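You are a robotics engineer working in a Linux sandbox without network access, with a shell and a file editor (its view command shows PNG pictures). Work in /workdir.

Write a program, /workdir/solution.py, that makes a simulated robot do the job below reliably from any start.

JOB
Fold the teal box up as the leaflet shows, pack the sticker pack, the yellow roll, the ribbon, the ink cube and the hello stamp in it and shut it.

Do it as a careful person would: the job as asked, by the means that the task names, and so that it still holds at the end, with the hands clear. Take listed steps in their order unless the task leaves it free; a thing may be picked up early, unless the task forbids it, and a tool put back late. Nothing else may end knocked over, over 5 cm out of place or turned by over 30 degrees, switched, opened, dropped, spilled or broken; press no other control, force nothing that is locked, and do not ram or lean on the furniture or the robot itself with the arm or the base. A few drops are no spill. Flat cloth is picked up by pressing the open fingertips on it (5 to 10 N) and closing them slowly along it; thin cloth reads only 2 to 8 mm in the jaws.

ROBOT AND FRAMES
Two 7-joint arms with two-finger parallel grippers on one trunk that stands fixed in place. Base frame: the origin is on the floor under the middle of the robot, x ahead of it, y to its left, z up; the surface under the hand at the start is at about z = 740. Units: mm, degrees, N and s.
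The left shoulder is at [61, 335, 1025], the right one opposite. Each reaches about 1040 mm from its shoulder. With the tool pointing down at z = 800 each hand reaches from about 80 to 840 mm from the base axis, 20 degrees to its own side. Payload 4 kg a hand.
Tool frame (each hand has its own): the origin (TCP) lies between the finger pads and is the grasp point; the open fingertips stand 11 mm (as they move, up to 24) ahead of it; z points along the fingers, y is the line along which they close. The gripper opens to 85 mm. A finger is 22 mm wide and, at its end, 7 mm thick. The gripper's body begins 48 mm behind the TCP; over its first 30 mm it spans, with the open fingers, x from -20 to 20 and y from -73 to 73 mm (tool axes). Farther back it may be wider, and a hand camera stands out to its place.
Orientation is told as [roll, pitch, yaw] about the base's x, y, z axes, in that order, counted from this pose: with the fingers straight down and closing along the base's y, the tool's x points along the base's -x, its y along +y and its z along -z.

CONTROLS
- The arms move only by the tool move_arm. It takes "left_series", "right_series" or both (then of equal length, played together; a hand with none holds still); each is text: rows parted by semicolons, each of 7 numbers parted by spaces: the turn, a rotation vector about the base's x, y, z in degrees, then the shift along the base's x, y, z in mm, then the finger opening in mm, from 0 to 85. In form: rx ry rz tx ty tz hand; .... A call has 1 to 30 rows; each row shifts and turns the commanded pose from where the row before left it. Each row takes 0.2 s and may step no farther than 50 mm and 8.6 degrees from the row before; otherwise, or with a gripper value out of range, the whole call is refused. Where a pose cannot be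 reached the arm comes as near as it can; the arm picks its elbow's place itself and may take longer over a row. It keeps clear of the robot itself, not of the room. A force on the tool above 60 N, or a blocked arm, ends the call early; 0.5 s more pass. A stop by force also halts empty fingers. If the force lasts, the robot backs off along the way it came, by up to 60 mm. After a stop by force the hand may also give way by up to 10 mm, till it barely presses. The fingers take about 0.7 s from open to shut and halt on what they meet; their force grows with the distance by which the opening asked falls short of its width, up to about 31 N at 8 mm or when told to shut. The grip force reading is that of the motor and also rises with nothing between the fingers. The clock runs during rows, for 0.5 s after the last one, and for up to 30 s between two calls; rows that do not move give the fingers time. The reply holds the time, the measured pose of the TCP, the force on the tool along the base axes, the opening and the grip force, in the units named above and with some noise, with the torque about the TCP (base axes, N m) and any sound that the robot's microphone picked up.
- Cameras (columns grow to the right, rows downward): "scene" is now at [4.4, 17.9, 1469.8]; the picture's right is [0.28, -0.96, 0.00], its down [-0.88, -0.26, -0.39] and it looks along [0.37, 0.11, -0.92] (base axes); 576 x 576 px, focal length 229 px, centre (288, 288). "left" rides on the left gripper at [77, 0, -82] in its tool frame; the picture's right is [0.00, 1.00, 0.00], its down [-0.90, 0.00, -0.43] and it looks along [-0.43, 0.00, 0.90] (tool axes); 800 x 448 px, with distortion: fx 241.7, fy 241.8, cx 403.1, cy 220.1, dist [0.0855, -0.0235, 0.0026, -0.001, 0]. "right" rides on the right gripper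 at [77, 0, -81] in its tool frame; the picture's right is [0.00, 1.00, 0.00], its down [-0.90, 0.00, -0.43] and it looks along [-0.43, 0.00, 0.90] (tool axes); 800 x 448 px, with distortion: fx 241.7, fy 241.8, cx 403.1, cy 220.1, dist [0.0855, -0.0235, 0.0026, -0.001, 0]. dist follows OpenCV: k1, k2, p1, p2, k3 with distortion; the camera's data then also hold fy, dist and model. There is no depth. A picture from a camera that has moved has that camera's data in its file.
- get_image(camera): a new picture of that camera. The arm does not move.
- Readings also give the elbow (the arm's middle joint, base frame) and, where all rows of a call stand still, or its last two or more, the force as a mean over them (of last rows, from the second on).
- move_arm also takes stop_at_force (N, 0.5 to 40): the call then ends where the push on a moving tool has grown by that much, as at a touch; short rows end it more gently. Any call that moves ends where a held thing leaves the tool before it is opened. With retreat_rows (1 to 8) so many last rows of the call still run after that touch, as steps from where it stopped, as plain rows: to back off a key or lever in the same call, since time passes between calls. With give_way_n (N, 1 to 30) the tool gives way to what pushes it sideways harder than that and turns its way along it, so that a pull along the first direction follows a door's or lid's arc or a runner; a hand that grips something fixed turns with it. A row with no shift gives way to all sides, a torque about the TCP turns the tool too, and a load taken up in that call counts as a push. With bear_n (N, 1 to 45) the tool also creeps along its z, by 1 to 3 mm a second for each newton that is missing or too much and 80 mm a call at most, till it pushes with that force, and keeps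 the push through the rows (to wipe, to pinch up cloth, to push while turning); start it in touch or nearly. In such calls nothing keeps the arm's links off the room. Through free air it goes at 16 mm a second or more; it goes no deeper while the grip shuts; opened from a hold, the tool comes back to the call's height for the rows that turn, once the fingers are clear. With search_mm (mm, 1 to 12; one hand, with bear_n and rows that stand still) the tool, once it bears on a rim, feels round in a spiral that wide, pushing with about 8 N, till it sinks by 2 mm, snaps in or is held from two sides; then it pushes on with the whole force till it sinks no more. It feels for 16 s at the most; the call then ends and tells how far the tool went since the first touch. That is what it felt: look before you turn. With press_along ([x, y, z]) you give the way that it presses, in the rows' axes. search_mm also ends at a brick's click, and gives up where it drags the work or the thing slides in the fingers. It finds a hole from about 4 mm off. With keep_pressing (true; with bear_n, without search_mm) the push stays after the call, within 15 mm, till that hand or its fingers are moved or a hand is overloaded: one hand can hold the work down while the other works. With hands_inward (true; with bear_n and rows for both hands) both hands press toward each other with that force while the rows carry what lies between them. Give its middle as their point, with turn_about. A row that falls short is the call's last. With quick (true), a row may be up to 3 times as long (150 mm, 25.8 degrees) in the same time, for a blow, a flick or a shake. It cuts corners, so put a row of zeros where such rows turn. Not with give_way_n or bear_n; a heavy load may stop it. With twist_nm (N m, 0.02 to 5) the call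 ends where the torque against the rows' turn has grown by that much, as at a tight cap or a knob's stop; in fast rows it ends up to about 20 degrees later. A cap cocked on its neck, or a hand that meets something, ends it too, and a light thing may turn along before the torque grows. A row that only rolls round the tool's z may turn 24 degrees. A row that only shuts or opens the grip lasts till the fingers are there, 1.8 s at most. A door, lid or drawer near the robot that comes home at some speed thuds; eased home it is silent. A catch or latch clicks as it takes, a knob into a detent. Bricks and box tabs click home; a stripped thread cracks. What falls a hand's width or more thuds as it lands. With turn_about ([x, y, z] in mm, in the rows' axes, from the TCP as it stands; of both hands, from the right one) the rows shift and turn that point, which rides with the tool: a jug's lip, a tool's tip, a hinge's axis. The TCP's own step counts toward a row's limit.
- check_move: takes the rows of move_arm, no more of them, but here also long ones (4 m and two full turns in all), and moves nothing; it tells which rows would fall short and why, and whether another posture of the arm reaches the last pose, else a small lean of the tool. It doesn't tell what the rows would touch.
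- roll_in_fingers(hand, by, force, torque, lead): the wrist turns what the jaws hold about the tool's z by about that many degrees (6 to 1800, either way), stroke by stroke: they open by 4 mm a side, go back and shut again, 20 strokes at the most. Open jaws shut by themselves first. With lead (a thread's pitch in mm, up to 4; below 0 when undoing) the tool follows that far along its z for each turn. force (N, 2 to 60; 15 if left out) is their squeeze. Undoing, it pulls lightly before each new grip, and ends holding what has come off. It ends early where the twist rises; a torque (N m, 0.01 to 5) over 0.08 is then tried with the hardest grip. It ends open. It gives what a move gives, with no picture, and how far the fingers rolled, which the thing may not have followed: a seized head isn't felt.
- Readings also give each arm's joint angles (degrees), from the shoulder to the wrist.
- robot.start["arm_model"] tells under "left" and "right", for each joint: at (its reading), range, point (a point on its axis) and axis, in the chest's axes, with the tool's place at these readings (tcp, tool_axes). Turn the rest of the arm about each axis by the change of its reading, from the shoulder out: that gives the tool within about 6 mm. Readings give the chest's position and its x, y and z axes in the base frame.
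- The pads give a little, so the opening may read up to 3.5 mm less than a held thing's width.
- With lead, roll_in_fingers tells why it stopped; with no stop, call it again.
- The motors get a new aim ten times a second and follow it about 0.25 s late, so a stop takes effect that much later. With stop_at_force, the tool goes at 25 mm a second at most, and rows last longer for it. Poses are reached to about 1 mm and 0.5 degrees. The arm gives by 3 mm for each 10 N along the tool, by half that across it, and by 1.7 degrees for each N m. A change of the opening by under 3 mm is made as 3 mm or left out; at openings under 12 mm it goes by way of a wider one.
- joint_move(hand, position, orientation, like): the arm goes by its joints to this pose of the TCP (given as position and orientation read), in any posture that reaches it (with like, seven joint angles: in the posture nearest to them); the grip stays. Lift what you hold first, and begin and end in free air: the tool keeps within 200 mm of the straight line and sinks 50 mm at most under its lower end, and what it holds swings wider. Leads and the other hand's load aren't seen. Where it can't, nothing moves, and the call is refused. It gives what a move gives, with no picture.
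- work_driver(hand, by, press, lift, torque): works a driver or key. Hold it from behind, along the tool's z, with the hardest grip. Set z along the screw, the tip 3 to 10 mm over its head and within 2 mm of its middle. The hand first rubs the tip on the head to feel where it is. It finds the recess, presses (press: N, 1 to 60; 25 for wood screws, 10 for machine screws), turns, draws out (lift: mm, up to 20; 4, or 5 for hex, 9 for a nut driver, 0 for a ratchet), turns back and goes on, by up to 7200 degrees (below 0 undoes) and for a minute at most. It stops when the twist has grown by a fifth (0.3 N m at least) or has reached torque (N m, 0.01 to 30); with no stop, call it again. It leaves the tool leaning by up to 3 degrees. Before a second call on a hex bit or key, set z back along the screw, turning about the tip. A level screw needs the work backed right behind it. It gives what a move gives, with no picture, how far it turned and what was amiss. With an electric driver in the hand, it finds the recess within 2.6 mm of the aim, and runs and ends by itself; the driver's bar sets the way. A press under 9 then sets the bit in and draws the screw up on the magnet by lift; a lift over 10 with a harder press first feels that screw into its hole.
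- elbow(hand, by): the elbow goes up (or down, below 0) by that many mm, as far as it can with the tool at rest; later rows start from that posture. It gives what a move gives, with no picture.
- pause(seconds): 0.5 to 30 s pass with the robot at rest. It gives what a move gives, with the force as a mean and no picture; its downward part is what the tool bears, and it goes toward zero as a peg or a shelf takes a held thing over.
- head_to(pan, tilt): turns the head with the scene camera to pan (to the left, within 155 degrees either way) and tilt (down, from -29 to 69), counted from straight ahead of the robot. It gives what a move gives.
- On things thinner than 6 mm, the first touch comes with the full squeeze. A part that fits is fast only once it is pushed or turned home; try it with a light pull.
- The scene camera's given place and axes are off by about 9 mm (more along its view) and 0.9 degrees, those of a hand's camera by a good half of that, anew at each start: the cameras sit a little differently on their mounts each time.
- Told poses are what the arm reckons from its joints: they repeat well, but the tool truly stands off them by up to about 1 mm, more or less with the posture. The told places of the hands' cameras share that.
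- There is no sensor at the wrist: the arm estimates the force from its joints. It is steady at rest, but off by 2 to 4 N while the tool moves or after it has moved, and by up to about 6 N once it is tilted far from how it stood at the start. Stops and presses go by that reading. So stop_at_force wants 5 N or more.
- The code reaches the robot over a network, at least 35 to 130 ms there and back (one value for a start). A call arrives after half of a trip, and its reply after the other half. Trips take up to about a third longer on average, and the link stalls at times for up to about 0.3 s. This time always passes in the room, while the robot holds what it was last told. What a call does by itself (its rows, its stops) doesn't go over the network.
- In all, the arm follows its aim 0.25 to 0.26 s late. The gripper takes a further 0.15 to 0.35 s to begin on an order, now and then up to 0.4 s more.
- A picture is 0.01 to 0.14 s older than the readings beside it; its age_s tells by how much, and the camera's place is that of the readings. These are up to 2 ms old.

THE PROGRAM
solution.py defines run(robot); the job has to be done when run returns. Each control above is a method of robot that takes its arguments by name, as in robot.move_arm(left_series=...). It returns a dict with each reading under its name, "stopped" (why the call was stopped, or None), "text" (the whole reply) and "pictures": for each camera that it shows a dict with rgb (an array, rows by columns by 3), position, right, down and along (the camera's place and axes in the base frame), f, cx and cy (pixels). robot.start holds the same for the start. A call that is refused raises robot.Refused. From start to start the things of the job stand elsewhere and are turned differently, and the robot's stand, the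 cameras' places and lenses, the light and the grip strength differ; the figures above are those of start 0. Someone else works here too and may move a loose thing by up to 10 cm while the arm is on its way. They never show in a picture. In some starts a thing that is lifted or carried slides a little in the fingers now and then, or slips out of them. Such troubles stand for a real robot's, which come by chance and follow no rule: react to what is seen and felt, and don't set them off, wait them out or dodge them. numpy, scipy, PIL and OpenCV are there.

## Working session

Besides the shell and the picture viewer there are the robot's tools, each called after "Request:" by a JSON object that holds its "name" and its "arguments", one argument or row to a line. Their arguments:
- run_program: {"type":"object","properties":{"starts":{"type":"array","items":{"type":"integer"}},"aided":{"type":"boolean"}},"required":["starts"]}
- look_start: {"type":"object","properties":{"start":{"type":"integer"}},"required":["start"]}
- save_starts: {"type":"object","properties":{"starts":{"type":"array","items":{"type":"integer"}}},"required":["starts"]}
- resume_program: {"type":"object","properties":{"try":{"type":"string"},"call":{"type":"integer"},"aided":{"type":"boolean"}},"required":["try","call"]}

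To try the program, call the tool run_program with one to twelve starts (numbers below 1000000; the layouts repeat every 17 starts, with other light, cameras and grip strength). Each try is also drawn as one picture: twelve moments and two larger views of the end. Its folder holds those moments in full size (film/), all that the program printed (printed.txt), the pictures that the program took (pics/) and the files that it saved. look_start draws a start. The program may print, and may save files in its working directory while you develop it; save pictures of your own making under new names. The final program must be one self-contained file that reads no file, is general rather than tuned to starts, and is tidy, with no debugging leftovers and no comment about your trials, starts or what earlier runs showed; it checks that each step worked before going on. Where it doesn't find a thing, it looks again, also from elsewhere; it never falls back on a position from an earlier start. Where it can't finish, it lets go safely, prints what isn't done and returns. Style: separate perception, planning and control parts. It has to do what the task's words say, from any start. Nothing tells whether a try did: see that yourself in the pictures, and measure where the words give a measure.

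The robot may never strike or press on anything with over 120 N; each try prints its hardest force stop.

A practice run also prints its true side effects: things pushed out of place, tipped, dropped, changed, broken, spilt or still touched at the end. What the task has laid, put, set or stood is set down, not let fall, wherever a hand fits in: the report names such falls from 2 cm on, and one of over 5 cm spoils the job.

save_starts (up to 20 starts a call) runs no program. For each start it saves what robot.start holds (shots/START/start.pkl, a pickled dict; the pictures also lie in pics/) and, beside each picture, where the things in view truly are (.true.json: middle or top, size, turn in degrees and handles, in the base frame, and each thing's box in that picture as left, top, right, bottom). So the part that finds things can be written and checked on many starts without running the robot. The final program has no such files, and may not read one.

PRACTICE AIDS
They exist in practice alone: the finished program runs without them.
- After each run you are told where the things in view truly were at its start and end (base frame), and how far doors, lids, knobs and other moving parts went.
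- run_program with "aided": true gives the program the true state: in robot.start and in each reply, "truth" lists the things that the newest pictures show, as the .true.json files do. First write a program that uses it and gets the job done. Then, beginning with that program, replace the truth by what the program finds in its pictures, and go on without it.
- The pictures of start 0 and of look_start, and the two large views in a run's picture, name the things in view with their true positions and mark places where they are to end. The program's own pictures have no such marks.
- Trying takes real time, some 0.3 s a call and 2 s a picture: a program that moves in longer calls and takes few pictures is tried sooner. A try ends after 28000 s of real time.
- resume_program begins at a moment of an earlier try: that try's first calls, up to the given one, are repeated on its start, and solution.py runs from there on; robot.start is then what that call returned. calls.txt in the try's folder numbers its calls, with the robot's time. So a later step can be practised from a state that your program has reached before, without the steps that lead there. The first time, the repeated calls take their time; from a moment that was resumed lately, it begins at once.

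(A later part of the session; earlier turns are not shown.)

View /workdir/pics/m.png

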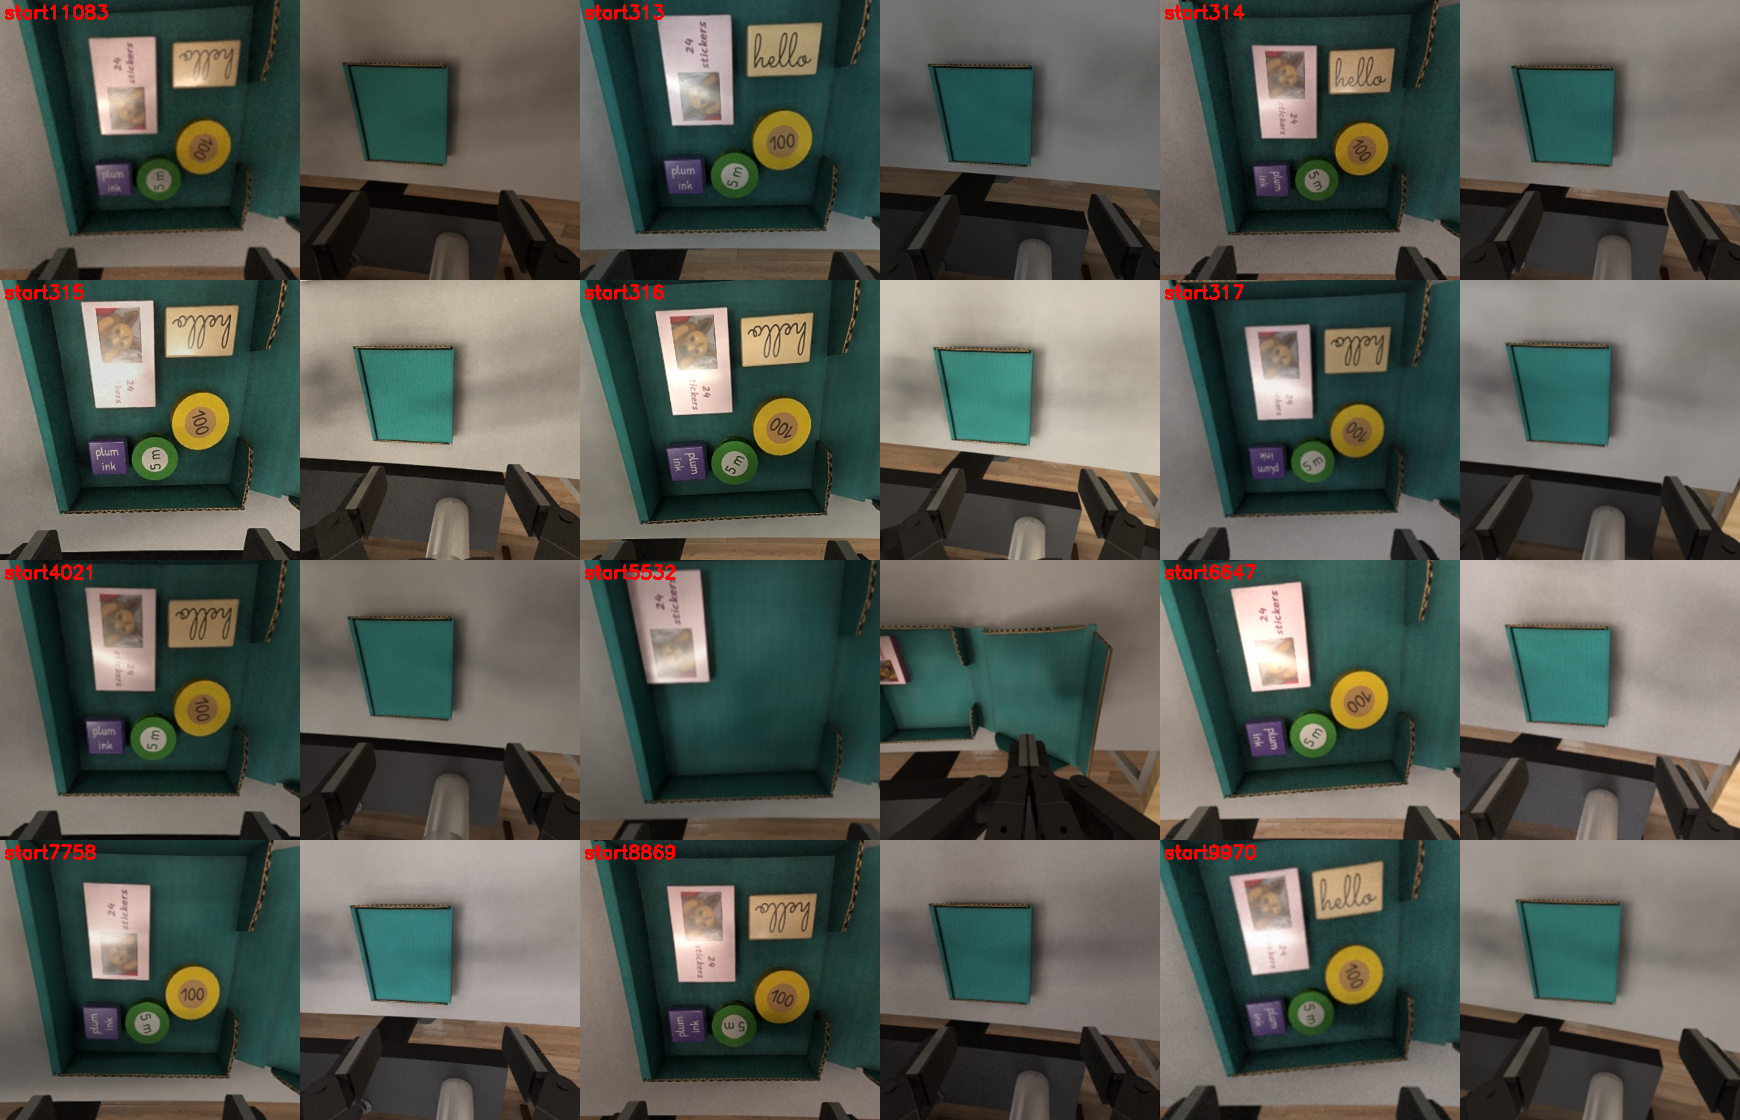

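```bash
cd /workdir && wc -l src/*.py && cat src/p2_planning.py
```

```text
   142 src/p0_model.py
   580 src/p1_perception.py
   645 src/p2_planning.py
   852 src/p3_control.py
  2219 total


# ======================================================================================
# Planning
# ======================================================================================
# A pose holds the TCP, the attitude (yaw, lean toward +u, lean toward +v) and the opening, in
# the box frame.  A part that is None stays as it is.

Pose = namedtuple('Pose', 'position attitude width', defaults=(None, None, None))
STILL = Pose()
POINTING_DOWN = np.diag([-1.0, 1.0, -1.0])
SHOULDERS = {LEFT: vec(61, 335, 1025), RIGHT: vec(61, -335, 1025)}
SIGNS = {LEFT: 1, RIGHT: -1}
WRIST_BEHIND_TCP = 310


def tool_axes(attitude):
    yaw, lean_u, lean_v = attitude
    return rotation((-lean_v, lean_u, 0)) @ about_z(yaw) @ POINTING_DOWN


def attitude_of(axes, about_yaw):
    """The attitude of these tool axes, with the yaw within half a turn of `about_yaw`."""
    up = -axes[:, 2]
    leans = math.degrees(math.acos(np.clip(up[2], -1, 1))) * up[:2] / max(np.linalg.norm(up[:2]), 1e-9)
    roll = tool_axes((0, *leans)).T @ axes
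    return vec(about_yaw + wrap(-math.degrees(math.atan2(roll[1, 0], roll[0, 0])) - about_yaw), *leans)


def turned(attitude, angle):
    return vec(attitude[0] + angle, *(about_z(angle)[:2, :2] @ attitude[1:]))


def arm_to(hand, position, attitude):
    """The distance and the bearing from the shoulder to the wrist for a pose in the base frame."""
    arm = position - WRIST_BEHIND_TCP * tool_axes(attitude)[:, 2] - SHOULDERS[hand]
    return np.linalg.norm(arm), math.degrees(math.atan2(arm[1], arm[0]))


def within_reach(hand, box, pose):
    attitude = turned(vec(*pose.attitude), box.yaw)
    distance, bearing = arm_to(hand, box.to_base(pose.position), attitude)
    return 258 < distance < 712 and 30 < SIGNS[hand] * (attitude[0] - bearing) < 310


def tip_ahead(width):
    """How far the fingertips stand ahead of the TCP; they swing on 57.5 mm links."""
    return math.sqrt(57.5 ** 2 - (width / 2 - 5.5) ** 2) - 33


def finger_points(width):
    tip = tip_ahead(width)
    pads = [(x, s * (width / 2 + 7), tip - up) for x in (-11, 11) for s in (-1, 1) for up in range(0, 38, 2)]
    backs = [(x, s * (width / 2 + 13.5), tip - up) for x in (-7.5, 7.5) for s in (-1, 1) for up in range(6, 38, 2)]
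    return np.array(pads + backs)


def tips_at(point, attitude, width=0):
    """The middle of the fingertips over a point and their lowest corner at its height."""
    axes = tool_axes(attitude)
    position = vec(*point) - axes[:, 2] * tip_ahead(width)
    position[2] = point[2] - (finger_points(width) @ axes[2]).min()
    return Pose(position, attitude, width)


def pad_at(point, attitude, facing, width):
    """The lower edge of the pad that faces a direction at a point."""
    axes = tool_axes(attitude)
    edge = vec(0, -np.sign(axes[:, 1] @ facing) * width / 2, tip_ahead(width))
    return Pose(vec(*point) - axes @ edge, attitude, width)


def above(pose, z):
    return pose._replace(position=vec(*pose.position[:2], z))


def nudged(pose, *shift):
    return pose._replace(position=pose.position + vec(*shift))


# ---- folding -------------------------------------------------------------------------

class FlatFold:
    """A panel that lies flat and is raised by its free edge with one pad of an open hand.

    The pad butts against the edge and prises it up by friction until the crease gives.  Then it
    sweeps the panel well past its place, since the card springs back.  All along the hand leans
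    `away` from the hand that holds the card down, toed in so that the pad's low corner leads.
    """

    def __init__(self, name, hand, hinge, out, length, yaw, away, leans, sweep, least, slide=0):
        self.name, self.hand, self.length, self.yaw, self.leans = name, hand, length, yaw, leans
        self.hinge, self.out, self.away = vec(*hinge, 0), vec(*out, 0), vec(*away, 0)
        self.sweep, self.least, self.slide = sweep, least, slide

    def at(self, distance, z, lean=12, progress=0):
        aside = np.interp(progress, (0, 1), self.leans)
        yaw = self.yaw - 3 * (1 - progress) * np.cross(self.away, self.out)[2]
        point = self.hinge + distance * self.out + progress * self.slide * self.away + vec(0, 0, z + 11 * sind(aside))
        return pad_at(point, (yaw, *(lean * self.out + aside * self.away)[:2]), -self.out, 60)

    def ready(self):
        return self.at(self.length + 7, 12, 6)

    def pushing(self, depth):
        return self.at(self.length - depth, -2, 6)

    def prising(self, depth):
        """Up to 40 degrees with the push kept on, then back out."""
        lead = 1.5 - 2.5 * self.out[0]

        def pose(angle, depth, lead):
            radius = self.length - depth
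            return self.at(radius * cosd(angle) - lead * sind(angle),
                           0.6 + radius * sind(angle) + lead * cosd(angle), 6)

        up = [pose(angle, depth, lead) for angle in range(0, 41, 4)]
        down = [pose(30, depth - 4, lead - 2), pose(22, depth - 5, lead / 2 - 2),
                pose(16, depth - 6, lead / 2 - 3), pose(16, -4, 0)]
        return up + [STILL] * 2, down

    def lifting(self):
        rise = [self.at(self.length * cosd(a) - 8, max(2.8, self.length * sind(a) - 7))
                for a in (15, 20, 25, 32, 40, 50, 60)]
        return [self.at(self.length + 5, 2.5), self.at(self.length - 8, 2.5)] + rise

    def on_arc(self, angle):
        radius = self.length - 8
        return self.at(radius * cosd(angle) + 2 * sind(angle), 1.5 + radius * sind(angle) - 2 * cosd(angle),
                       progress=np.clip((angle - 60) / 50, 0, 1))

    def sweeping(self, top):
        return [self.on_arc(angle) for angle in (*range(70, top, 8), top)]

    def leaving(self, top):
        rest = 0.5 * top
        out = self.at(self.length * cosd(rest - 25) + 6, self.length - 6, progress=1)
        watch = nudged(above(out, 125), *(-self.out * 90 * abs(self.out[0])))
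        return [self.on_arc(angle) for angle in range(top - 12, int(rest) + 10, -12)] + [out, above(out, 100), watch]

    def choices(self):
        """Where it may come to rest; a side's ears are bent outward on the way."""
        ears = [name for name, panel in PANELS.items() if panel.parent == self.name]
        return [{self.name: angle, **dict.fromkeys(ears, bend)} for angle in range(0, 113, 4)
                for bend in ((-14, -25, -36) if ears and angle > 60 else (0,))]


class EarFold:
    """An ear of a standing side, swept round into the tray with the shut fingers."""

    def __init__(self, side, end, hand, attitude, sweep, least):
        self.name, self.hand, self.attitude, self.sweep, self.least = f'{side} {end} ear', hand, attitude, sweep, least
        self.side, self.su, self.sv = f'{side} side', (1 if side == 'far' else -1), (1 if end == 'front' else -1)
        self.hinge = vec(88.5 * self.su, PANELS[self.name].point[1], 0)
        self.radius = 40 if end == 'front' else 35

    def at(self, angle, gap=0):
        along = vec(-self.su * sind(angle), self.sv * cosd(angle), 0)
        normal = vec(-self.su * cosd(angle), -self.sv * sind(angle), 0)
        pose = tips_at(self.hinge + self.radius * along + vec(0, 0, 22), self.attitude)
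        points = pose.position + finger_points(0) @ tool_axes(self.attitude).T
        return nudged(pose, *(-normal * (((points[points[:, 2] < 45] - self.hinge) @ normal).max() + CARD / 2 + gap)))

    def ready(self):
        return self.at(-34, 7)

    def sweeping(self, top):
        return [self.at(angle) for angle in (*range(-20, top, 15), top)]

    def leaving(self, top):
        out = self.at(72, 4)
        watch = nudged(above(out, 100), 0, 25 * (self.sv < 0), 0)
        return [self.at(angle) for angle in range(top - 15, 75, -15)] + [out, above(out, 100), watch]

    def choices(self, box):
        """Where it may come to rest; its side may sag under the sweep."""
        return [{self.name: angle, self.side: box.angle(self.side) - sag}
                for angle in range(-44, 105, 4) for sag in ((0, 5, 10) if angle > 60 else (0,))]


PARKING = {LEFT: vec(380, 560, TABLE_TOP + 260), RIGHT: vec(380, -560, TABLE_TOP + 260)}
Hold = namedtuple('Hold', 'hand pose')
HOLD_FRONT = Hold(LEFT, tips_at((0, 45, 4), (0, 0, 33)))
HOLD_BACK = Hold(RIGHT, tips_at((0, -45, 4), (-180, 0, -33)))
HOLD_BACK_WALL = Hold(RIGHT, tips_at((0, -106, 4), (-180, 0, -33)))
HOLD_LID = Hold(LEFT, tips_at((-4, -168, 4), (180, -8, 30)))

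SIDES = {
    'far': (FlatFold('far side', RIGHT, (86, 0), (1, 0), 45, -270, (0, -1), (8, 16), 172, 76, 30), HOLD_FRONT),
    'near': (FlatFold('near side', LEFT, (-86, 2), (-1, 0), 45, 90, (0, 1), (8, 18), 172, 76, 30), HOLD_BACK),
}
EARS = (
    (EarFold('far', 'back', RIGHT, (-270, 0, -15), 168, 85), HOLD_FRONT),
    (EarFold('near', 'back', RIGHT, (-270, 15, -15), 168, 85), HOLD_FRONT),
    (EarFold('far', 'front', LEFT, (0, 0, 20), 155, 78), HOLD_BACK),
    (EarFold('near', 'front', LEFT, (0, 0, 15), 155, 78), HOLD_BACK),
)
LID_FOLDS = (
    FlatFold('near wing', RIGHT, (-81, -214), (-1, 0), 38, -270, (0, -1), (12, 18), 172, 92),
    FlatFold('far wing', RIGHT, (81, -214), (1, 0), 38, -270, (0, -1), (12, 18), 172, 92),
    FlatFold('flap', RIGHT, (38, -277), (0, -1), 39, -180, (1, 0), (0, 12), 102, 45),
)

FRONT_EDGE = FlatFold('inner', LEFT, (0, 126.5), (0, 1), 48.5, 0, (1, 0), (0, 0), None, None)
FRONT_WALL = ('front', 'rim', 'inner')
LOCKED_TRAY = {'front': 89.5, 'rim': 81, 'inner': 98, 'far side': 89, 'near side': 89,
               'far front ear': 89.5, 'near front ear': 89.5}
RIM_PRESSER = tips_at((44, 76.5, 48), (-180, 24, -5))


def outer_pad(v, z, lean, width, u=0):
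    """The left hand astride the front wall, placed by the pad that is outside the tray."""
    return pad_at((u, v, z), (0, 0, lean), (0, -1, 0), width)


def curling_path():
    """Pushes the free edge of the front wall up and over, so that its creases give."""
    up = ((181, 2.5), (168, 2.5), (165, 12), (159, 24), (148, 39), (135, 51))
    over = ((118, 56), (102, 57), (86, 55), (72, 51), (62, 46), (58, 41))
    back = ((69, 56), (86, 62), (102, 65), (119, 64), (140, 60), (146, 62))
    return FRONT_EDGE.ready(), *[[outer_pad(v, z, 12, 60) for v, z in part] for part in (up, over, back)]


def raising_path():
    """Gets under the front wall and raises it, where only the creases beyond it have given."""
    under = ((136, 5), (127, 6))
    up = [(81 + 42 * cosd(angle), 1.5 + 42 * sind(angle)) for angle in range(15, 80, 8)]
    back = ((104, 37), (116, 36), (140, 78))
    return outer_pad(165, 8, 30, 60), *[[outer_pad(v, z, 30, 60) for v, z in part] for part in (under, up, back)]


def bending_path(front, slope):
    """Creases the inner wall against the front wall, where only the front wall's crease has given."""
    def inner_pad(front, slope, up, out, width):
        crease = vec(0, 81, CARD / 2) + 52.5 * vec(0, cosd(front), sind(front))
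        point = crease + up * vec(0, cosd(slope), sind(slope)) + out * vec(0, sind(slope), -cosd(slope))
        return pad_at(point, (0, 0, 90 - slope), (0, 1, 0), width)

    astride = [inner_pad(front, slope, 8, -20, 40), *[inner_pad(front, slope, 8, -4, 8)] * 4]
    down = [inner_pad(front + share * (2 - front), slope + share * (116 - slope), 7, 7 * share - 4, 8)
            for share in np.linspace(0.1, 1, 10)]
    back = [inner_pad(angle, 104, 8, -4, 8) for angle in (10, 20, 30)] + [inner_pad(34, 100, 8, -20, 40)] * 3
    return inner_pad(front, slope, 55, -20, 40), astride, down, back + [inner_pad(34, 96, 60, -20, 40)]


def rolling_path():
    """Stands the front wall up and tucks the inner wall down, till both lie between the pads.

    The inner fingertip stays high till the front wall stands, so as not to trap the ears.
    """
    over = ((128, 23, 40, 40), (112, 25, 46, 43), (97, 30, 52, 45), (81, 32, 55, 45), (81, 32, 40, 40),
            (81, 33, 20, 37), (82, 33, 0, 35))
    down = ((83, 26, 0, 30), (83, 20, 0, 24), (83, 14, 0, 20), (83, 8, 0, 16), (83, 8, 0, 9))
    return outer_pad(170, 33, 40, 40, u=-42), *[[outer_pad(*pose, u=-42) for pose in part] for part in (over, down)]


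def rocking_path(*leans):
    """Leans the hand that pinches the doubled wall, which shears the inner wall up or down."""
    return [outer_pad(83, 13, lean, 9, u=-42)._replace(width=0) for lean in leans]


def front_choices():
    """How the front wall may rest till it is locked.  It draws the sides up or bears them down."""
    names = (*FRONT_WALL, 'far side', 'near side')
    cracked = itertools.product((0, 8), (0, 10, 36, 50), (0, 12, 45))
    curled = itertools.product(range(22, 58, 7), (6, 30, 50), (10, 30, 51, 72), (84,), (84,))
    bent = itertools.product((31, 38, 45), (8, 45), (10, 30, 40, 50))
    sagged = [(55, rim, 9, side, side) for rim, side in ((13, 66), (20, 71), (27, 76))]
    return [dict(zip(names, angles)) for angles in (*cracked, *curled, *bent, *sagged)]


def tray_lifter(angle, push):
    """The shut fingertips against the front wall, with the tray tipped up by an angle."""
    normal, up = vec(0, cosd(angle), sind(angle)), vec(0, -sind(angle), cosd(angle))
    point, attitude = vec(0, -81, CARD / 2) + (163.5 - push) * normal + 22 * up, (90, 0, 35 - angle / 9)
    axes = tool_axes(attitude)
    position = point - axes[:, 2] * tip_ahead(0)
    return Pose(position - normal * ((position + finger_points(0) @ axes.T - point) @ normal).min(), attitude, 0)


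def on_rim(angle, down=0):
    """The shut fingertips on top of the front wall, with the tray tipped up by an angle."""
    lean = 25 - angle / 4
    v, z = vec(-81, CARD / 2) + 163 * vec(cosd(angle), sind(angle)) + 46.5 * vec(-sind(angle), cosd(angle))
    return tips_at((0, v - 11 * cosd(lean) * (1 - angle / 60), z - down), (260, 0, lean))


def lid_point(back, lid, distance, out):
    """A point on the lid's middle line, `out` above its middle plane."""
    along, normal = vec(0, -cosd(back + lid), sind(back + lid)), vec(0, -sind(back + lid), -cosd(back + lid))
    return vec(0, -81 - 45 * cosd(back), CARD / 2 + 45 * sind(back)) + distance * along + out * normal


def lid_pusher(back, lid, distance, lean, gap=0):
    """The wide open hand with the back of its front fingertip on the lid."""
    attitude, tip = (-180, 0, -lean), tip_ahead(85)
    axes, normal = tool_axes(attitude), vec(0, -sind(back + lid), -cosd(back + lid))
    finger = np.array([(0, -42.5, tip), (0, -49.5, tip), (0, -56, tip - 6)]) @ axes.T
    position = lid_point(back, lid, distance, CARD / 2 + gap) - finger[1]
    return Pose(position - normal * ((finger - finger[1]) @ normal).min(), attitude, 85)


def braced_pusher(lid, gap=0):
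    """The front fingertip on the lid while the rear pad keeps the back wall upright."""
    pose = lid_pusher(90, lid, 85, 98 - lid, gap)
    rear = pose.position + tool_axes(pose.attitude) @ vec(0, 42.5, tip_ahead(85))
    return lid_pusher(90, lid, 85 + (-82.8 - rear[1]) / sind(lid), 98 - lid, gap)
< truncated lines 313-351 >
...e(box, table):
    """The side with more room at its edge, from the leaflet behind or the table's edge in front."""
    far, near = box.to_base([(131, 0, 0), (-131, 0, 0)])
    far_room = foot_near(table, far[1] - 130, far[1] + 60) - far[0] - 42
    return 'far' if far_room > min(20, near[0] - table.near - 22) else 'near'


def work_place(box, table, things, front_room):
    """A place within both arms' reach that leaves `front_room` (u, v pairs) free of the things."""
    x = min(max(425, table.near + 152), foot_near(table, -570, -90) - 180)
    y = -240 - 0.4 * max(0, 425 - x)
    for thing in things:
        for point in thing.outline():
            y = min([y] + [point[1] - v for u, v in front_room if abs(point[0] - x) < u + 8])
    return box.moved(x, max(y, table.right + 341), 0)


ROOM_TO_FOLD = ((20, 208), (90, 188), (150, 150))
ROOM_TO_TIP = ((20, 125), (95, 100))


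def tray_grip(box):
    """The hand and the pose with which the locked tray is pinched by its front wall."""
    left, right = (tips_at((0, 77.5, 22), (yaw, 0, 0), 35) for yaw in (0, -180))
    return (LEFT, left) if within_reach(LEFT, box, above(left, 105)) else (RIGHT, right)


def sliding_path(box, goal, grip, obstacles):
    """Places through which the box is slid by its point `grip` with the least rubbing on things."""
    outline = box.from_base(np.vstack(panel_corners(box)))
    outline = np.vstack([np.linspace(a, b, 8) for a, b in zip(outline, np.roll(outline, -1, 0))])

    def clearance_along(path):
        gaps = []
        for a, b in zip([box] + path, path):
            for share in np.linspace(0.1, 1, 10):
                yaw = a.yaw + share * (b.yaw - a.yaw)
                held = (1 - share) * a.to_base(grip) + share * b.to_base(grip)
                points = (outline - grip) @ about_z(yaw).T + held
                gaps.append(np.linalg.norm(points[:, None, :2] - obstacles[:, :2], axis=2).min(initial=15))
        return sum(gaps) / len(gaps) + min(gaps)

    backed_off = [[box.moved(*box.to_base((0, -back, 0))[:2], box.yaw), goal] for back in (25, 50)]
    return max([[goal]] + backed_off, key=lambda path: clearance_along(path) - 0.5 * len(path))


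# ---- packing -------------------------------------------------------------------------

# A slot is a thing as it is to lie in the box frame; the fingers close across its yaw.

SLOTS = {
    'sticker pack': (32, 25, 0),
    'yellow roll': (-16, -41, 60),
    'ribbon': (-46, 0, 153),
    'ink cube': (-44, 44, 90),
    'hello stamp': (47, -32, 90),
}
BEARINGS = np.array([(cosd(angle), sind(angle)) for angle in range(0, 360, 3)])
FLOOR = vec(73, 66, 73, 70)        # toward +u, +v, -u and -v: clear of where the wings and the flap go
WALLS = vec(84.5, 72, 84.5, 77.5)
PLAY = 3.5
FINGER = np.array([(-11, 0), (11, 0), (11, 7), (8, 13.5), (-8, 13.5), (-11, 7)])


class Transfer(namedtuple('Transfer', 'thing hand grasp place')):
    """How a thing is taken and where it is set down, in the tray or on the table."""

    @property
    def into_tray(self):
        return np.abs(self.place.position[:2]).max() < 85


def in_box_frame(thing, box):
    u, v, z = box.from_base(thing[1:4])
    return thing._replace(x=u, y=v, z=z, yaw=thing.yaw - box.yaw)


def extent(outline):
    """How far an outline reaches toward each of the bearings."""
    return (outline @ BEARINGS.T).max(0)


def lane_between(first, second):
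    """The width of the widest straight lane between two extents."""
    return -(first + np.roll(second, len(BEARINGS) // 2)).min()


def room_within(bounds, reach):
    return bounds - reach[::len(BEARINGS) // 4]


def is_packed(thing, box):
    return not thing.askew and room_within(FLOOR, extent(in_box_frame(thing, box).outline())).min() >= 0


def packing_gaps(slots, taken):
    """The gaps that things and fingers keep when the slots are filled one after another."""
    taken, gaps = list(taken), []
    for slot in slots:
        body, finger = extent(slot.outline()), FINGER + vec(0, slot.kind.width / 2 + PLAY)
        fingers = [extent(s * finger @ about_z(slot.yaw)[:2, :2].T + vec(slot.x, slot.y)) for s in (1, -1)]
        gaps += [*room_within(FLOOR + 1.5, body), *room_within(WALLS + 1.5, np.maximum(*fingers))]
        gaps += [lane_between(part, neighbour) for part in (body, *fingers) for neighbour in taken]
        taken.append(body)
    return np.array(gaps)


def spread_out(slots, taken):
    """The least gap and the slots, shifted till they leave as much room as they can."""
    def shifted(shifts):
        return [slot._replace(x=slot.x + du, y=slot.y + dv, yaw=wrap(slot.yaw + 2 * turn * slot.kind.round, 180))
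                for slot, (du, dv, turn) in zip(slots, shifts.reshape(-1, 3))]

    def crowding(shifts):
        return logsumexp(-packing_gaps(shifted(shifts), taken)) + 1e-4 * shifts @ shifts

    result = minimize(crowding, np.zeros(3 * len(slots)), method='SLSQP', options={'maxiter': 25, 'eps': 1e-3})
    best = shifted(result.x)
    return packing_gaps(best, taken).min(), best


def free_slots(queue, packed):
    """Slots for the first thing of the queue, those first that leave the rest of it most room."""
    taken, chance = [extent(thing.outline()) for thing in packed], np.random.default_rng(0)

    def laid(places):
        slots = [thing._replace(x=u, y=v, z=CARD, yaw=yaw) for thing, (u, v, yaw) in zip(queue, places)]
        return spread_out(slots, taken)

    usual = laid(SLOTS[thing.name] for thing in queue)
    if usual[0] > 4.5:
        yield usual[1][0]
    layouts = [usual] + [laid((*chance.uniform(-50, 50, 2), chance.choice((0, 90))) for _ in queue) for _ in range(40)]
    yield from (slots[0] for gap, slots in sorted(layouts, reverse=True)[:8] if gap > 2)
    if len(queue) > 1:
        yield from free_slots(queue[:1], packed)


def thing_points(thing):
    """Points on a thing's top, close along its outline."""
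    outline, middle = thing.outline(), vec(thing.x, thing.y)
    outline = np.vstack([np.linspace(a, b, math.ceil(math.dist(a, b) / 3), endpoint=False)
                         for a, b in zip(outline, np.roll(outline, -1, 0))])
    points = np.vstack([outline] + [middle + share * (outline[::3] - middle) for share in (0.75, 0.5, 0.2)])
    return np.c_[points, np.full(len(points), thing.z + thing.kind.height)]


def leaflet_points(table):
    points = [vec(*point, TABLE_TOP) + vec(LEAFLET_SLOPE * height + behind, 0, height)
              for foot in table.leaflets for point in np.linspace(*foot, 36)
              for height in np.linspace(10, LEAFLET_HEIGHT, 9) for behind in (-6, 40 * (height > 250))]
    return np.array(points).reshape(-1, 3)


def box_points(box):
    points = np.vstack([placed(box.frames(), EDGE_PANEL, EDGE_PLACE + vec(0, 0, face)) for face in (0, CARD)])
    return points[points[:, 2] > TABLE_TOP + 25]


def gripper_points(width):
    """The outline of the hand, level by level, in its tool frame."""
    def block(x0, x1, y0, y1, up):
        corners = np.array([(x0, y0), (x1, y0), (x1, y1), (x0, y1)])
        sides = [np.linspace(a, b, 2 + int(np.abs(b - a).max() / (4 if up < 10 else 12)))
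                 for a, b in zip(corners, np.roll(corners, -1, 0))]
        return [(x, y, tip_ahead(width) - up) for x, y in np.vstack(sides)]

    half, knuckle, points = width / 2, 63 + 15 * width / 85, []
    for s in (1, -1):
        points += block(-11, 11, s * half, s * (half + 7), 0) + block(-8, 8, s * half, s * (half + 13.5), 6)
        points += block(-14, 14, s * half, s * (half + 21), 42) + block(-19, 19, s * half, s * knuckle, 52)
    points += block(-42, 42, -30, 30, 90) + block(-57, 105, -22, 22, 95) + block(-47, 90, -55, 55, 155)
    return np.array(points)


def clearance(pose, obstacles, most=30):
    """The least level distance from the hand, coming down to a pose, to anything that high."""
    points = pose.position + gripper_points(pose.width) @ tool_axes(pose.attitude).T
    near = obstacles[np.linalg.norm(obstacles[:, :2] - pose.position[:2], axis=1) < 170]
    gaps = np.linalg.norm(points[:, None, :2] - near[:, :2], axis=2)
    return gaps[points[:, None, 2] < near[:, 2] + 3].min(initial=most)


def overflight(start, end, obstacles):
    """Poses along the line from start to end, raised where the hand would not clear the obstacles."""
    count = 1 + int(max(math.dist(start.position, end.position) / 40, math.dist(start.attitude, end.attitude) / 20))
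    poses = [Pose(p, a, end.width) for p, a in zip(np.linspace(start.position, end.position, count + 1),
                                                   np.linspace(start.attitude, end.attitude, count + 1))]
    hand, needs = gripper_points(60)[::3], []
    for pose in poses:
        points = pose.position + hand @ tool_axes(pose.attitude).T
        over = np.linalg.norm(points[:, None, :2] - obstacles[:, :2], axis=2) < 22
        needs.append(pose.position[2] + (obstacles[:, 2] + 22 - points[:, None, 2])[over].max(initial=-500))
    ridge = np.minimum(np.maximum.accumulate(needs), np.maximum.accumulate(needs[::-1])[::-1])
    path = [above(pose, max(pose.position[2], z)) for pose, z in zip(poses, ridge)]
    return path if any(ridge > [pose.position[2] for pose in poses]) else []


def grip_depth(thing):
    return min(12, thing.kind.height - 8)


def grip_pose(thing, yaw, lean, play, width):
    """The hand round a thing's upper part, leaning about its closing line, with `play` at each pad."""
    point = thing.x, thing.y, thing.z + thing.kind.height - grip_depth(thing) - 11 * sind(abs(lean))
    return tips_at(point, turned(vec(0, lean, 0), yaw), width)._replace(width=min(85, width + 2 * play))


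def can_take(hand, box, grasp):
    return within_reach(hand, box, grasp) and within_reach(hand, box, above(grasp, 130))


def plan_transfer(thing, slot, box, obstacles):
    """The hand and the poses with which a thing is best taken and set in its slot, or None."""
    obstacles, local, kind = box.from_base(obstacles), in_box_frame(thing, box), thing.kind
    period = 15 if kind.round else 90 if kind.length == kind.width else 180
    options = []
    for hand, lean, end in itertools.product(HANDS, (0, 10, -10, 20, -20), slot.yaw + np.arange(-360, 361, 180)):
        place = grip_pose(slot, end, lean, PLAY, kind.width)
        room = clearance(place, obstacles, 4.5) if within_reach(hand, box, above(place, 90)) else 0
        if room < 2.5:
            continue
        for yaw, play in itertools.product(wrap(local.yaw, period) + np.arange(-360, 361, period), (11, 5)):
            cost = abs(yaw - end) / 90 + abs(lean) / 4 + 6 * (hand == RIGHT) - play / 2 - 3 * room
            options.append((cost, Transfer(thing, hand, grip_pose(local, yaw, lean, play, kind.width), place)))
    best, found = np.inf, None
    for cost, transfer in sorted(options, key=lambda option: option[0]):
        if cost - 18 > best:
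            break
        if can_take(transfer.hand, box, transfer.grasp):
            room = clearance(transfer.grasp, obstacles, 18)
            if room > 2.5 and cost - room < best:
                best, found = cost - room, transfer
    return found


def open_spot(thing, box, table, obstacles):
    """A place on the table, in front of the box and near the thing, with room all round it."""
    nearest = max(340, table.near + 65)
    grid = itertools.product(nearest + np.arange(0, 280, 15), box.y + np.arange(190, 520, 15))
    spots = np.array([(x, y, TABLE_TOP) for x, y in grid
                      if x <= max(nearest, foot_near(table, y - 260, y + 130) - 115)])
    margins = 40 * (obstacles[:, 2] > TABLE_TOP + 60)
    room = [(np.linalg.norm(obstacles[:, :2] - spot[:2], axis=1) - margins).min(initial=85) for spot in spots]
    return spots[np.argmax(room - 0.05 * np.linalg.norm(spots - thing[1:4], axis=1))]


def plan_shift(thing, box, table, obstacles):
    """How a thing is taken in whatever grip there is room for and set down in the open, or None.

    For one that lies askew, the fingers may come down on its neighbours.
    """
    local, kind = in_box_frame(thing, box), thing.kind
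    shift = box.from_base(open_spot(thing, box, table, obstacles)) - local[1:4]
    obstacles, options = box.from_base(obstacles), []
    turns, offsets = (range(-360, 361, 15), (0,)) if kind.round else (range(-360, 361, 90), (0, 0.27, -0.27))
    for turn, offset, lean, play in itertools.product(turns, offsets, (0, 15, -15), (10, 4)):
        yaw, (length, width) = local.yaw + turn, kind[:2] if turn % 180 == 0 else kind[1::-1]
        grasp = nudged(grip_pose(local, yaw, lean, play, width), *(offset * length * about_z(yaw)[:, 0]))
        place = nudged(grasp, *shift)
        hands = [hand for hand in HANDS if can_take(hand, box, grasp) and can_take(hand, box, place)]
        for rise in (0, 18)[:1 + thing.askew] if hands else ():
            room = clearance(nudged(grasp, 0, 0, rise), obstacles, 10)
            if room > 2 and clearance(place, obstacles, 5) > 2:
                merit = room + play - 25 * abs(offset) - abs(lean) / 4 - width / 10 - rise - 3 * (hands[0] == RIGHT)
                options.append((merit, Transfer(thing, hands[0], grasp, place)))
                break
    return max(options, key=lambda option: option[0], default=(0, None))[1]


def way_out(pose, box, table):
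    """The pose drawn back toward the robot till the hand can turn freely of the leaflets."""
    point = box.to_base(pose.position)
    point[0] = min(point[0], foot_near(table, point[1] - 260, point[1] + 130) - 115)
    return pose._replace(position=box.from_base(point))


def carrying_path(transfer, box, table):
    """As low as can be: the thing just clears the wall even if it has slid down to the fingertips."""
    grasp, place = transfer.grasp._replace(width=None), transfer.place._replace(width=None)
    ends = np.array([grasp.position[:2], place.position[:2]])
    low = nudged(place, 0, 0, 42)
    high = low.position[2]
    if ends[:, 1].min() < 170 and np.abs(ends).max() > 60:
        high = place.position[2] + 51 - CARD * transfer.into_tray + grip_depth(transfer.thing)
    path = [nudged(grasp, 0, 0, 36)]
    path.append(way_out(path[0], box, table))
    shares = np.linspace(0, 1, 40)[:, None]
    line = path[1].position * (1 - shares) + above(place, path[1].position[2]).position * shares
    clear = np.flatnonzero(line[:, 1] > 170)
    if len(clear):
        share = shares[clear[-1]]
        path.append(Pose(line[clear[-1]], grasp.attitude * (1 - share) + place.attitude * share))
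    if min(pose.position[1] for pose in path) < 150:
        path = [above(pose, high) for pose in path]
    size = np.abs(transfer.thing._replace(x=0, y=0, yaw=place.attitude[0]).outline()).max(0)
    inside = line[(np.abs(line[:, :2]) < WALLS[:2] - size - 12).all(1)]
    if transfer.into_tray and len(inside):
        return path + [above(path[-1], high), above(place._replace(position=inside[0]), high), low]
    return path + [above(path[-1], high), above(place, high), STILL, low]
```

```bash
cd /workdir && cat dev/trays.py; ls -d */ ; for s in 6647 7758; do d=$(ls -d */093_start$s 2>/dev/null || ls -d 093_start$s); echo $d; ls $d/pics | grep png | tail -12; done
```

```text
import sys, glob, json, cv2, numpy as np
tiles = []
for d in sorted(glob.glob('/workdir/runs/%s*/' % sys.argv[1])):
    pics = sorted(glob.glob(d + 'pics/*_left.png')); rights = {int(p.split('/')[-1].split('_')[0]) for p in glob.glob(d + 'pics/*_right.png')}
    solo = [p for p in pics if int(p.split('/')[-1].split('_')[0]) + 1 not in rights]
    a = cv2.imread(solo[-1])[20:300, 250:550]; b = cv2.resize(cv2.imread(sorted(glob.glob(d + 'pics/*_right.png'))[-1])[0:400, 200:600], (280, 280))
    t = np.hstack([a, b]); cv2.putText(t, d.split('_')[-1][:-1], (4, 18), 0, 0.6, (0, 0, 255), 2); tiles.append(t)
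while len(tiles) % 3: tiles.append(tiles[0] * 0)
cv2.imwrite('/workdir/pics/m.png', np.vstack([np.hstack(tiles[i:i + 3]) for i in range(0, len(tiles), 3)]))
dev/
pics/
runs/
shots/
src/
src_bak_0010/
src_bak_0130/
src_bak_0300/
src_bak_1850/
start0/
runs/093_start6647
320_left.png
327_left.png
329_left.png
336_left.png
342_left.png
346_right.png
353_right.png
359_right.png
361_left.png
362_right.png
380_left.png
381_right.png
runs/093_start7758
431_left.png
438_left.png
440_left.png
447_left.png
453_left.png
456_right.png
464_right.png
470_right.png
472_left.png
473_right.png
491_left.png
492_right.png
```

```bash
cd /workdir && sed -n 1,330p src/p3_control.py
```

```text
# ======================================================================================
# Control
# ======================================================================================

class Arms:
    """Moves the two hands through poses that are given in the frame of `box`."""

    def __init__(self, robot):
        self.robot, self.reading = robot, robot.start
        self.box = Box(0, 0, 0)
        self.aims, self.clicks = {}, 0

    def joints(self, hand):
        return self.reading[hand + '_joint angles']

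    def take_over(self, hand, position):
        """Brings an arm into its usual posture there, if need be, and reads how far its wrist is wound."""
        joints = self.joints(hand)
        if min(joints[1], joints[5]) < 0 or max(abs(joints[0]), abs(joints[4])) > 100:
            try:
                self.reading = self.robot.joint_move(hand=hand, position=list(position), orientation=[0, 0, 0],
                                                     like=[0, 25, 0, 90, 0, 75, -150 * SIGNS[hand]])
            except self.robot.Refused as refusal:
                print(f'the {hand} arm keeps its posture: {refusal}')
        position = vec(*self.reading[hand + '_position'])
        yaw = arm_to(hand, position, (0, 0, 0))[1] + SIGNS[hand] * (170 - self.joints(hand)[6])
        self.aims[hand] = Pose(position, vec(yaw, 0, 0), min(85.0, self.width(hand)))
        self.take_measured(hand)

    def keep_posture(self, hand):
        """If the wrist has flipped over, rolls it off its end, lifts the hand and brings the arm round."""
        if self.joints(hand)[5] < -50:
            aim = self.aim(hand)
            unwound = aim.attitude + vec(30 * SIGNS[hand] * np.sign(self.joints(hand)[6]), 0, 0)
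            self.go(hand, Pose(attitude=unwound), above(Pose(aim.position), 260))
            self.take_over(hand, PARKING[hand])

    def width(self, hand):
        return self.reading[hand + '_width']

    def force(self, hand):
        return vec(*self.reading[hand + '_ft_force']) @ about_z(self.box.yaw)

    def aim(self, hand):
        aim = self.aims[hand]
        return Pose(self.box.from_base(aim.position), turned(aim.attitude, -self.box.yaw))

    def take_measured(self, hand):
        axes = Rotation.from_euler('xyz', self.reading[hand + '_orientation'], degrees=True).as_matrix()
        self.aims[hand] = self.aims[hand]._replace(
            position=vec(*self.reading[hand + '_position']),
            attitude=attitude_of(axes @ POINTING_DOWN, self.aims[hand].attitude[0]))

    def _rows(self, hand, poses, step):
        rows, last = [], self.aims[hand]
        for pose in poses:
            position = last.position if pose.position is None else self.box.to_base(pose.position)
            attitude = last.attitude if pose.attitude is None else turned(vec(*pose.attitude), self.box.yaw)
            width = last.width if pose.width is None else float(np.clip(pose.width, 0, 85))
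            count = math.ceil(max(1, np.linalg.norm(position - last.position) / step,
                                  np.linalg.norm(attitude - last.attitude) / 7.5))
            rows += [Pose(p, a, width) for p, a in zip(np.linspace(last.position, position, count + 1)[1:],
                                                       np.linspace(last.attitude, attitude, count + 1)[1:])]
            last = rows[-1]
        return rows

    def _series(self, hand, rows):
        texts = []
        for row in rows:
            last = self.aims[hand]
            share = 1 / max(1, math.dist(row.position, last.position) / 48, math.dist(row.attitude, last.attitude) / 8)
            self.aims[hand] = row = row._replace(position=last.position + share * (row.position - last.position),
                                                 attitude=last.attitude + share * (row.attitude - last.attitude))
            turn = Rotation.from_matrix(tool_axes(row.attitude) @ tool_axes(last.attitude).T).as_rotvec(degrees=True)
            texts.append(' '.join(f'{value:.3f}' for value in (*turn, *(row.position - last.position), row.width)))
        return ';'.join(texts)

    def move(self, paths, step=45, carrying=False, **options):
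        """Plays the hands' paths together.  Returns whether a touch ended it, if one was asked for."""
        rows = {hand: self._rows(hand, paths.get(hand, ()), step) for hand in HANDS}
        count = max(map(len, rows.values()))
        for hand in HANDS:
            rows[hand] += (rows[hand][-1:] or [self.aims[hand]]) * (count - len(rows[hand]))
        done = 0
        while done < count:
            before = dict(self.aims)
            series = {hand + '_series': self._series(hand, rows[hand][done:done + 30]) for hand in HANDS}
            try:
                self.reading = self.robot.move_arm(**series, **options)
            except self.robot.Refused as refusal:
                self.aims = before
                raise Setback(f'a move was refused: {refusal}')
            self.clicks += self.reading['text'].partition('heard:')[2].partition('\n')[0].count('click')
            stop = self.reading['stopped'] or ''
            short = 'out of reach' in self.reading['text']
            if not stop and not short:
                done += 30
                continue
            row = re.search(r'row (\d+)', stop or self.reading['text'])
            done += int(row.group(1)) if row else 1
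            misses = []
            for hand in HANDS:
                self.aims[hand] = aim = rows[hand][min(done, count) - 1]
                if stop or f'{hand} hand out of reach' in self.reading['text']:
                    self.take_measured(hand)
                misses.append(math.dist(aim.position, self.aims[hand].position))
            if 'held thing left' in stop:
                if carrying:
                    raise Setback('it slipped out of the fingers')
                done -= 1
            elif short:
                if max(misses) > 25:
                    raise Setback('a pose was out of reach')
            elif 'stop_at_force' in options:
                return True
            else:
                raise Setback(stop)
        return False

    def go(self, hand, *poses, **options):
        return self.move({hand: poses}, **options)

    def shift(self, hand, *shift, wait=0, **options):
        return self.go(hand, nudged(self.aim(hand), *shift), *[STILL] * wait, **options)

    def fly(self, paths, **options):
        """Moves through free air and makes up for it where a hand has strayed from its aim."""
        self.move(paths, **options)
        again = {hand: [self.aim(hand), STILL] for hand in paths
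                 if math.dist(self.aims[hand].position, self.reading[hand + '_position']) > 3}
        for hand in again:
            self.take_measured(hand)
        self.move(again, **options)

    def settle(self, hand, *poses, **options):
        """Ends in free air and takes up the small lag of the arm there."""
        self.go(hand, *poses, STILL, STILL, **options)
        self.aims[hand] = self.aims[hand]._replace(position=vec(*self.reading[hand + '_position']))

    def press(self, hand, force):
        """From just above the card, presses straight down on it, as far as the arm may be bent."""
        free, depth = self.force(hand), 13
        self.shift(hand, 0, 0, -depth, wait=2, step=4)
        for _ in range(4):
            felt = self.force(hand) - free
            aside = np.where(np.abs(felt[:2]) > 4, felt[:2], 0)
            deeper = min(np.clip((force - felt[2]) / 2, -3, 9), 30 - depth)
            if deeper < 1.5 and not aside.any():
                break
            depth += deeper
            self.shift(hand, *np.clip(aside / 2, -5, 5), -deeper, wait=2, step=4)
        if (self.force(hand) - free)[2] < force / 3:
            raise Setback('the card is not held down')


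class Job:
    """The steps of the job.  Each is looked at afterwards and tried again if it did not work."""

    TRIES = 4
    FOLD_TRIES = 6

    def __init__(self, robot):
        self.robot, self.arms = robot, Arms(robot)
        self.mounts, self.settled, self.things, self.fallen = {}, {}, {}, {}
        self.lifted = set()
        self.table = self.clutter = self.hold = self.load = self.slide = None

    @property
    def box(self):
        return self.arms.box

    @box.setter
    def box(self, box):
        self.arms.box = box

    # ---- looking ---------------------------------------------------------------------

    def view(self, camera):
        return View(camera, self.robot.get_image(camera=camera)['pictures'][camera], self.mounts.get(camera))

    def scene_views(self):
        """The scene from the head as it is, then turned to other sides."""
        yield self.view('scene')
        for pan, tilt in ((0, 62), (-25, 60), (25, 60), (0, 62)):
            self.robot.head_to(pan=pan, tilt=tilt)
            yield self.view('scene')

    def lookout(self, v, z, yaw):
        """A pose over the box's middle line from which to look down, with a yaw in the base frame."""
        point = self.box.to_base((0, v, z))
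        point[0] = max(330, min(point[0], foot_near(self.table, -1000, 1000) - 125))
        return Pose(self.box.from_base(point), (yaw - self.box.yaw, 0, 0), 0)

    def survey(self):
        """Finds the blank, calibrates the cameras on it and maps the table."""
        for hand in HANDS:
            self.arms.take_over(hand, self.robot.start[hand + '_position'])
        for scene in self.scene_views():
            box = search_box(scene, Box(450, -200, 0), range(-180, 180, 12))
            if box is None:
                continue
            self.box = search_box(scene, box, box.yaw + np.arange(-8, 9, 2))
            self.table = find_table(scene, self.box)
            if abs(self.box.yaw) > 60 or self.box.y > 50:
                raise Failure('the blank lies where the arms cannot work on it')
            views = [scene]
            for left_yaw, right_yaw, z in ((250, -90, 140), (180, -180, 100), (90, -265, 160)):
                self.arms.move({LEFT: [self.lookout(150, z, left_yaw), STILL],
                                RIGHT: [self.lookout(-170, z, right_yaw), STILL]})
                views += [self.view(hand) for hand in HANDS]
            box, mounts = calibrate(views, self.box)
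            if min(agreement([view], box) for view in views) > 0.3:
                self.box, self.mounts = box, mounts
                self.table = find_table(scene, box)
                self.notice(scene)
                self.clutter = find_clutter(scene, box, self.table, self.things.values())
                return
            self.stand_aside()
        raise Failure('the blank was not found')

    def measure(self, cameras=HANDS, choices=()):
        views = [self.view(camera) for camera in cameras]
        box = measure_box(views, self.box, choices)
        if agreement(views, box) < 0.33:
            raise Setback('the box is not where it was')
        self.box = box.folded(self.settled)
        return views

    def find_box_again(self, choices):
        """Looks at the box from above and, if it has moved far, seeks it with the head."""
        scenes, height = self.scene_views(), headroom(self.box, choices)
        while True:
            self.travel({LEFT: self.lookout(150, height, 180), RIGHT: self.lookout(-170, height, -180)}, height)
            try:
                return self.measure(choices=choices)
            except Setback:
                self.stand_aside()
                scene = next(scenes, None)
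                if scene is None:
                    raise Failure('the box was lost from sight')
                self.box = seek_box(scene, self.box, choices) or self.box

    # ---- moving about ----------------------------------------------------------------

    def let_go(self):
        if self.hold:
            hand, self.hold = self.hold.hand, None
            self.arms.go(hand, above(self.arms.aim(hand), 36), step=8)

    def flight(self, start, *poses):
        """The path through these poses that keeps over the box and whatever stands about."""
        obstacles = self.box.from_base(np.vstack([box_points(self.box)[::2], self.clutter]))
        path = []
        for pose in poses:
            pose = pose._replace(attitude=start.attitude if pose.attitude is None else vec(*pose.attitude))
            path += overflight(start, pose, obstacles) + [pose]
            start = pose
        return [pose for pose, following in zip(path, path[1:]) if following.position[2] != pose.position[2]
                or not np.allclose(following.position, pose.position)] + [path[-1], STILL]

    def travel(self, targets, height):
        """Lifts the hands and takes them above their target poses."""
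        if self.hold and self.hold.hand in targets:
            self.let_go()
        lifts = {hand: above(self.arms.aim(hand), min(height, 130)) for hand in targets
                 if self.arms.aim(hand).position[2] < min(height, 130) - 1}
        self.arms.move({hand: [pose] for hand, pose in lifts.items()})
        for hand in targets:
            self.arms.keep_posture(hand)
        self.arms.fly({hand: self.flight(self.arms.aim(hand), above(pose, height)) for hand, pose in targets.items()})

    def reach_over(self, hand, pose, height):
        """Takes a hand above a pose, by way of the room in front of the leaflets."""
        start, end = self.arms.aim(hand), above(pose, height)
        if np.abs(np.r_[start.position[:2] - end.position[:2], start.attitude - end.attitude]).max() < 20:
            path = [end, STILL]
        else:
            start = above(start, max(start.position[2], 105))
            detour = [way_out(pose, self.box, self.table) for pose in (start, end)]
            path = [start, *self.flight(start, *detour, end)]
        self.arms.fly({hand: path})

    def stand_aside(self, hands=HANDS):
        """Takes hands up and out of the head's view of the table."""
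        for hand in hands:
            pose = Pose(self.box.from_base(PARKING[hand]), vec(SIGNS[hand] * 180 - self.box.yaw, 0, 0))
            if np.linalg.norm(pose.position - self.arms.aim(hand).position) > 10:
                self.reach_over(hand, pose, pose.position[2])

    def achieve(self, what, done, act, choices=()):
        """Acts until the box is seen to be as it should."""
        for attempt in range(self.FOLD_TRIES):
            if done():
                return
            try:
                act(min(attempt, 3))
                self.measure(choices=choices)
            except Setback as setback:
                print(f'{what}: {setback}')
                self.recover(choices)
        if not done():
            raise Failure(f'{what} did not work')

    def recover(self, choices=()):
        for _ in range(self.TRIES):
            try:
                self.release(headroom(self.box, choices))
                return self.find_box_again(choices)
            except Setback as setback:
                print(f'drawing back: {setback}')
        raise Failure('the hands cannot draw back')

    def release(self, height):
        """Opens a hand that pinches something and lifts it, then the one that holds the card down."""
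        self.put_back()
        arms = self.arms
        for hand in sorted(HANDS, key=lambda hand: arms.aims[hand].width == 0 and arms.width(hand) < 1.5):
            if arms.width(hand) > arms.aims[hand].width + 1.5:
                arms.go(hand, *[Pose(width=arms.width(hand) + 28)] * 4)
            if arms.aim(hand).position[2] < height - 1:
                arms.go(hand, above(arms.aim(hand), height), step=15)
        self.hold = None

    def hold_down(self, hold):
        self.arms.go(hold.hand, above(hold.pose, 50))
        self.arms.settle(hold.hand, nudged(hold.pose, 0, 0, 3), step=12)
        self.hold = hold
        self.arms.press(hold.hand, 36)
```

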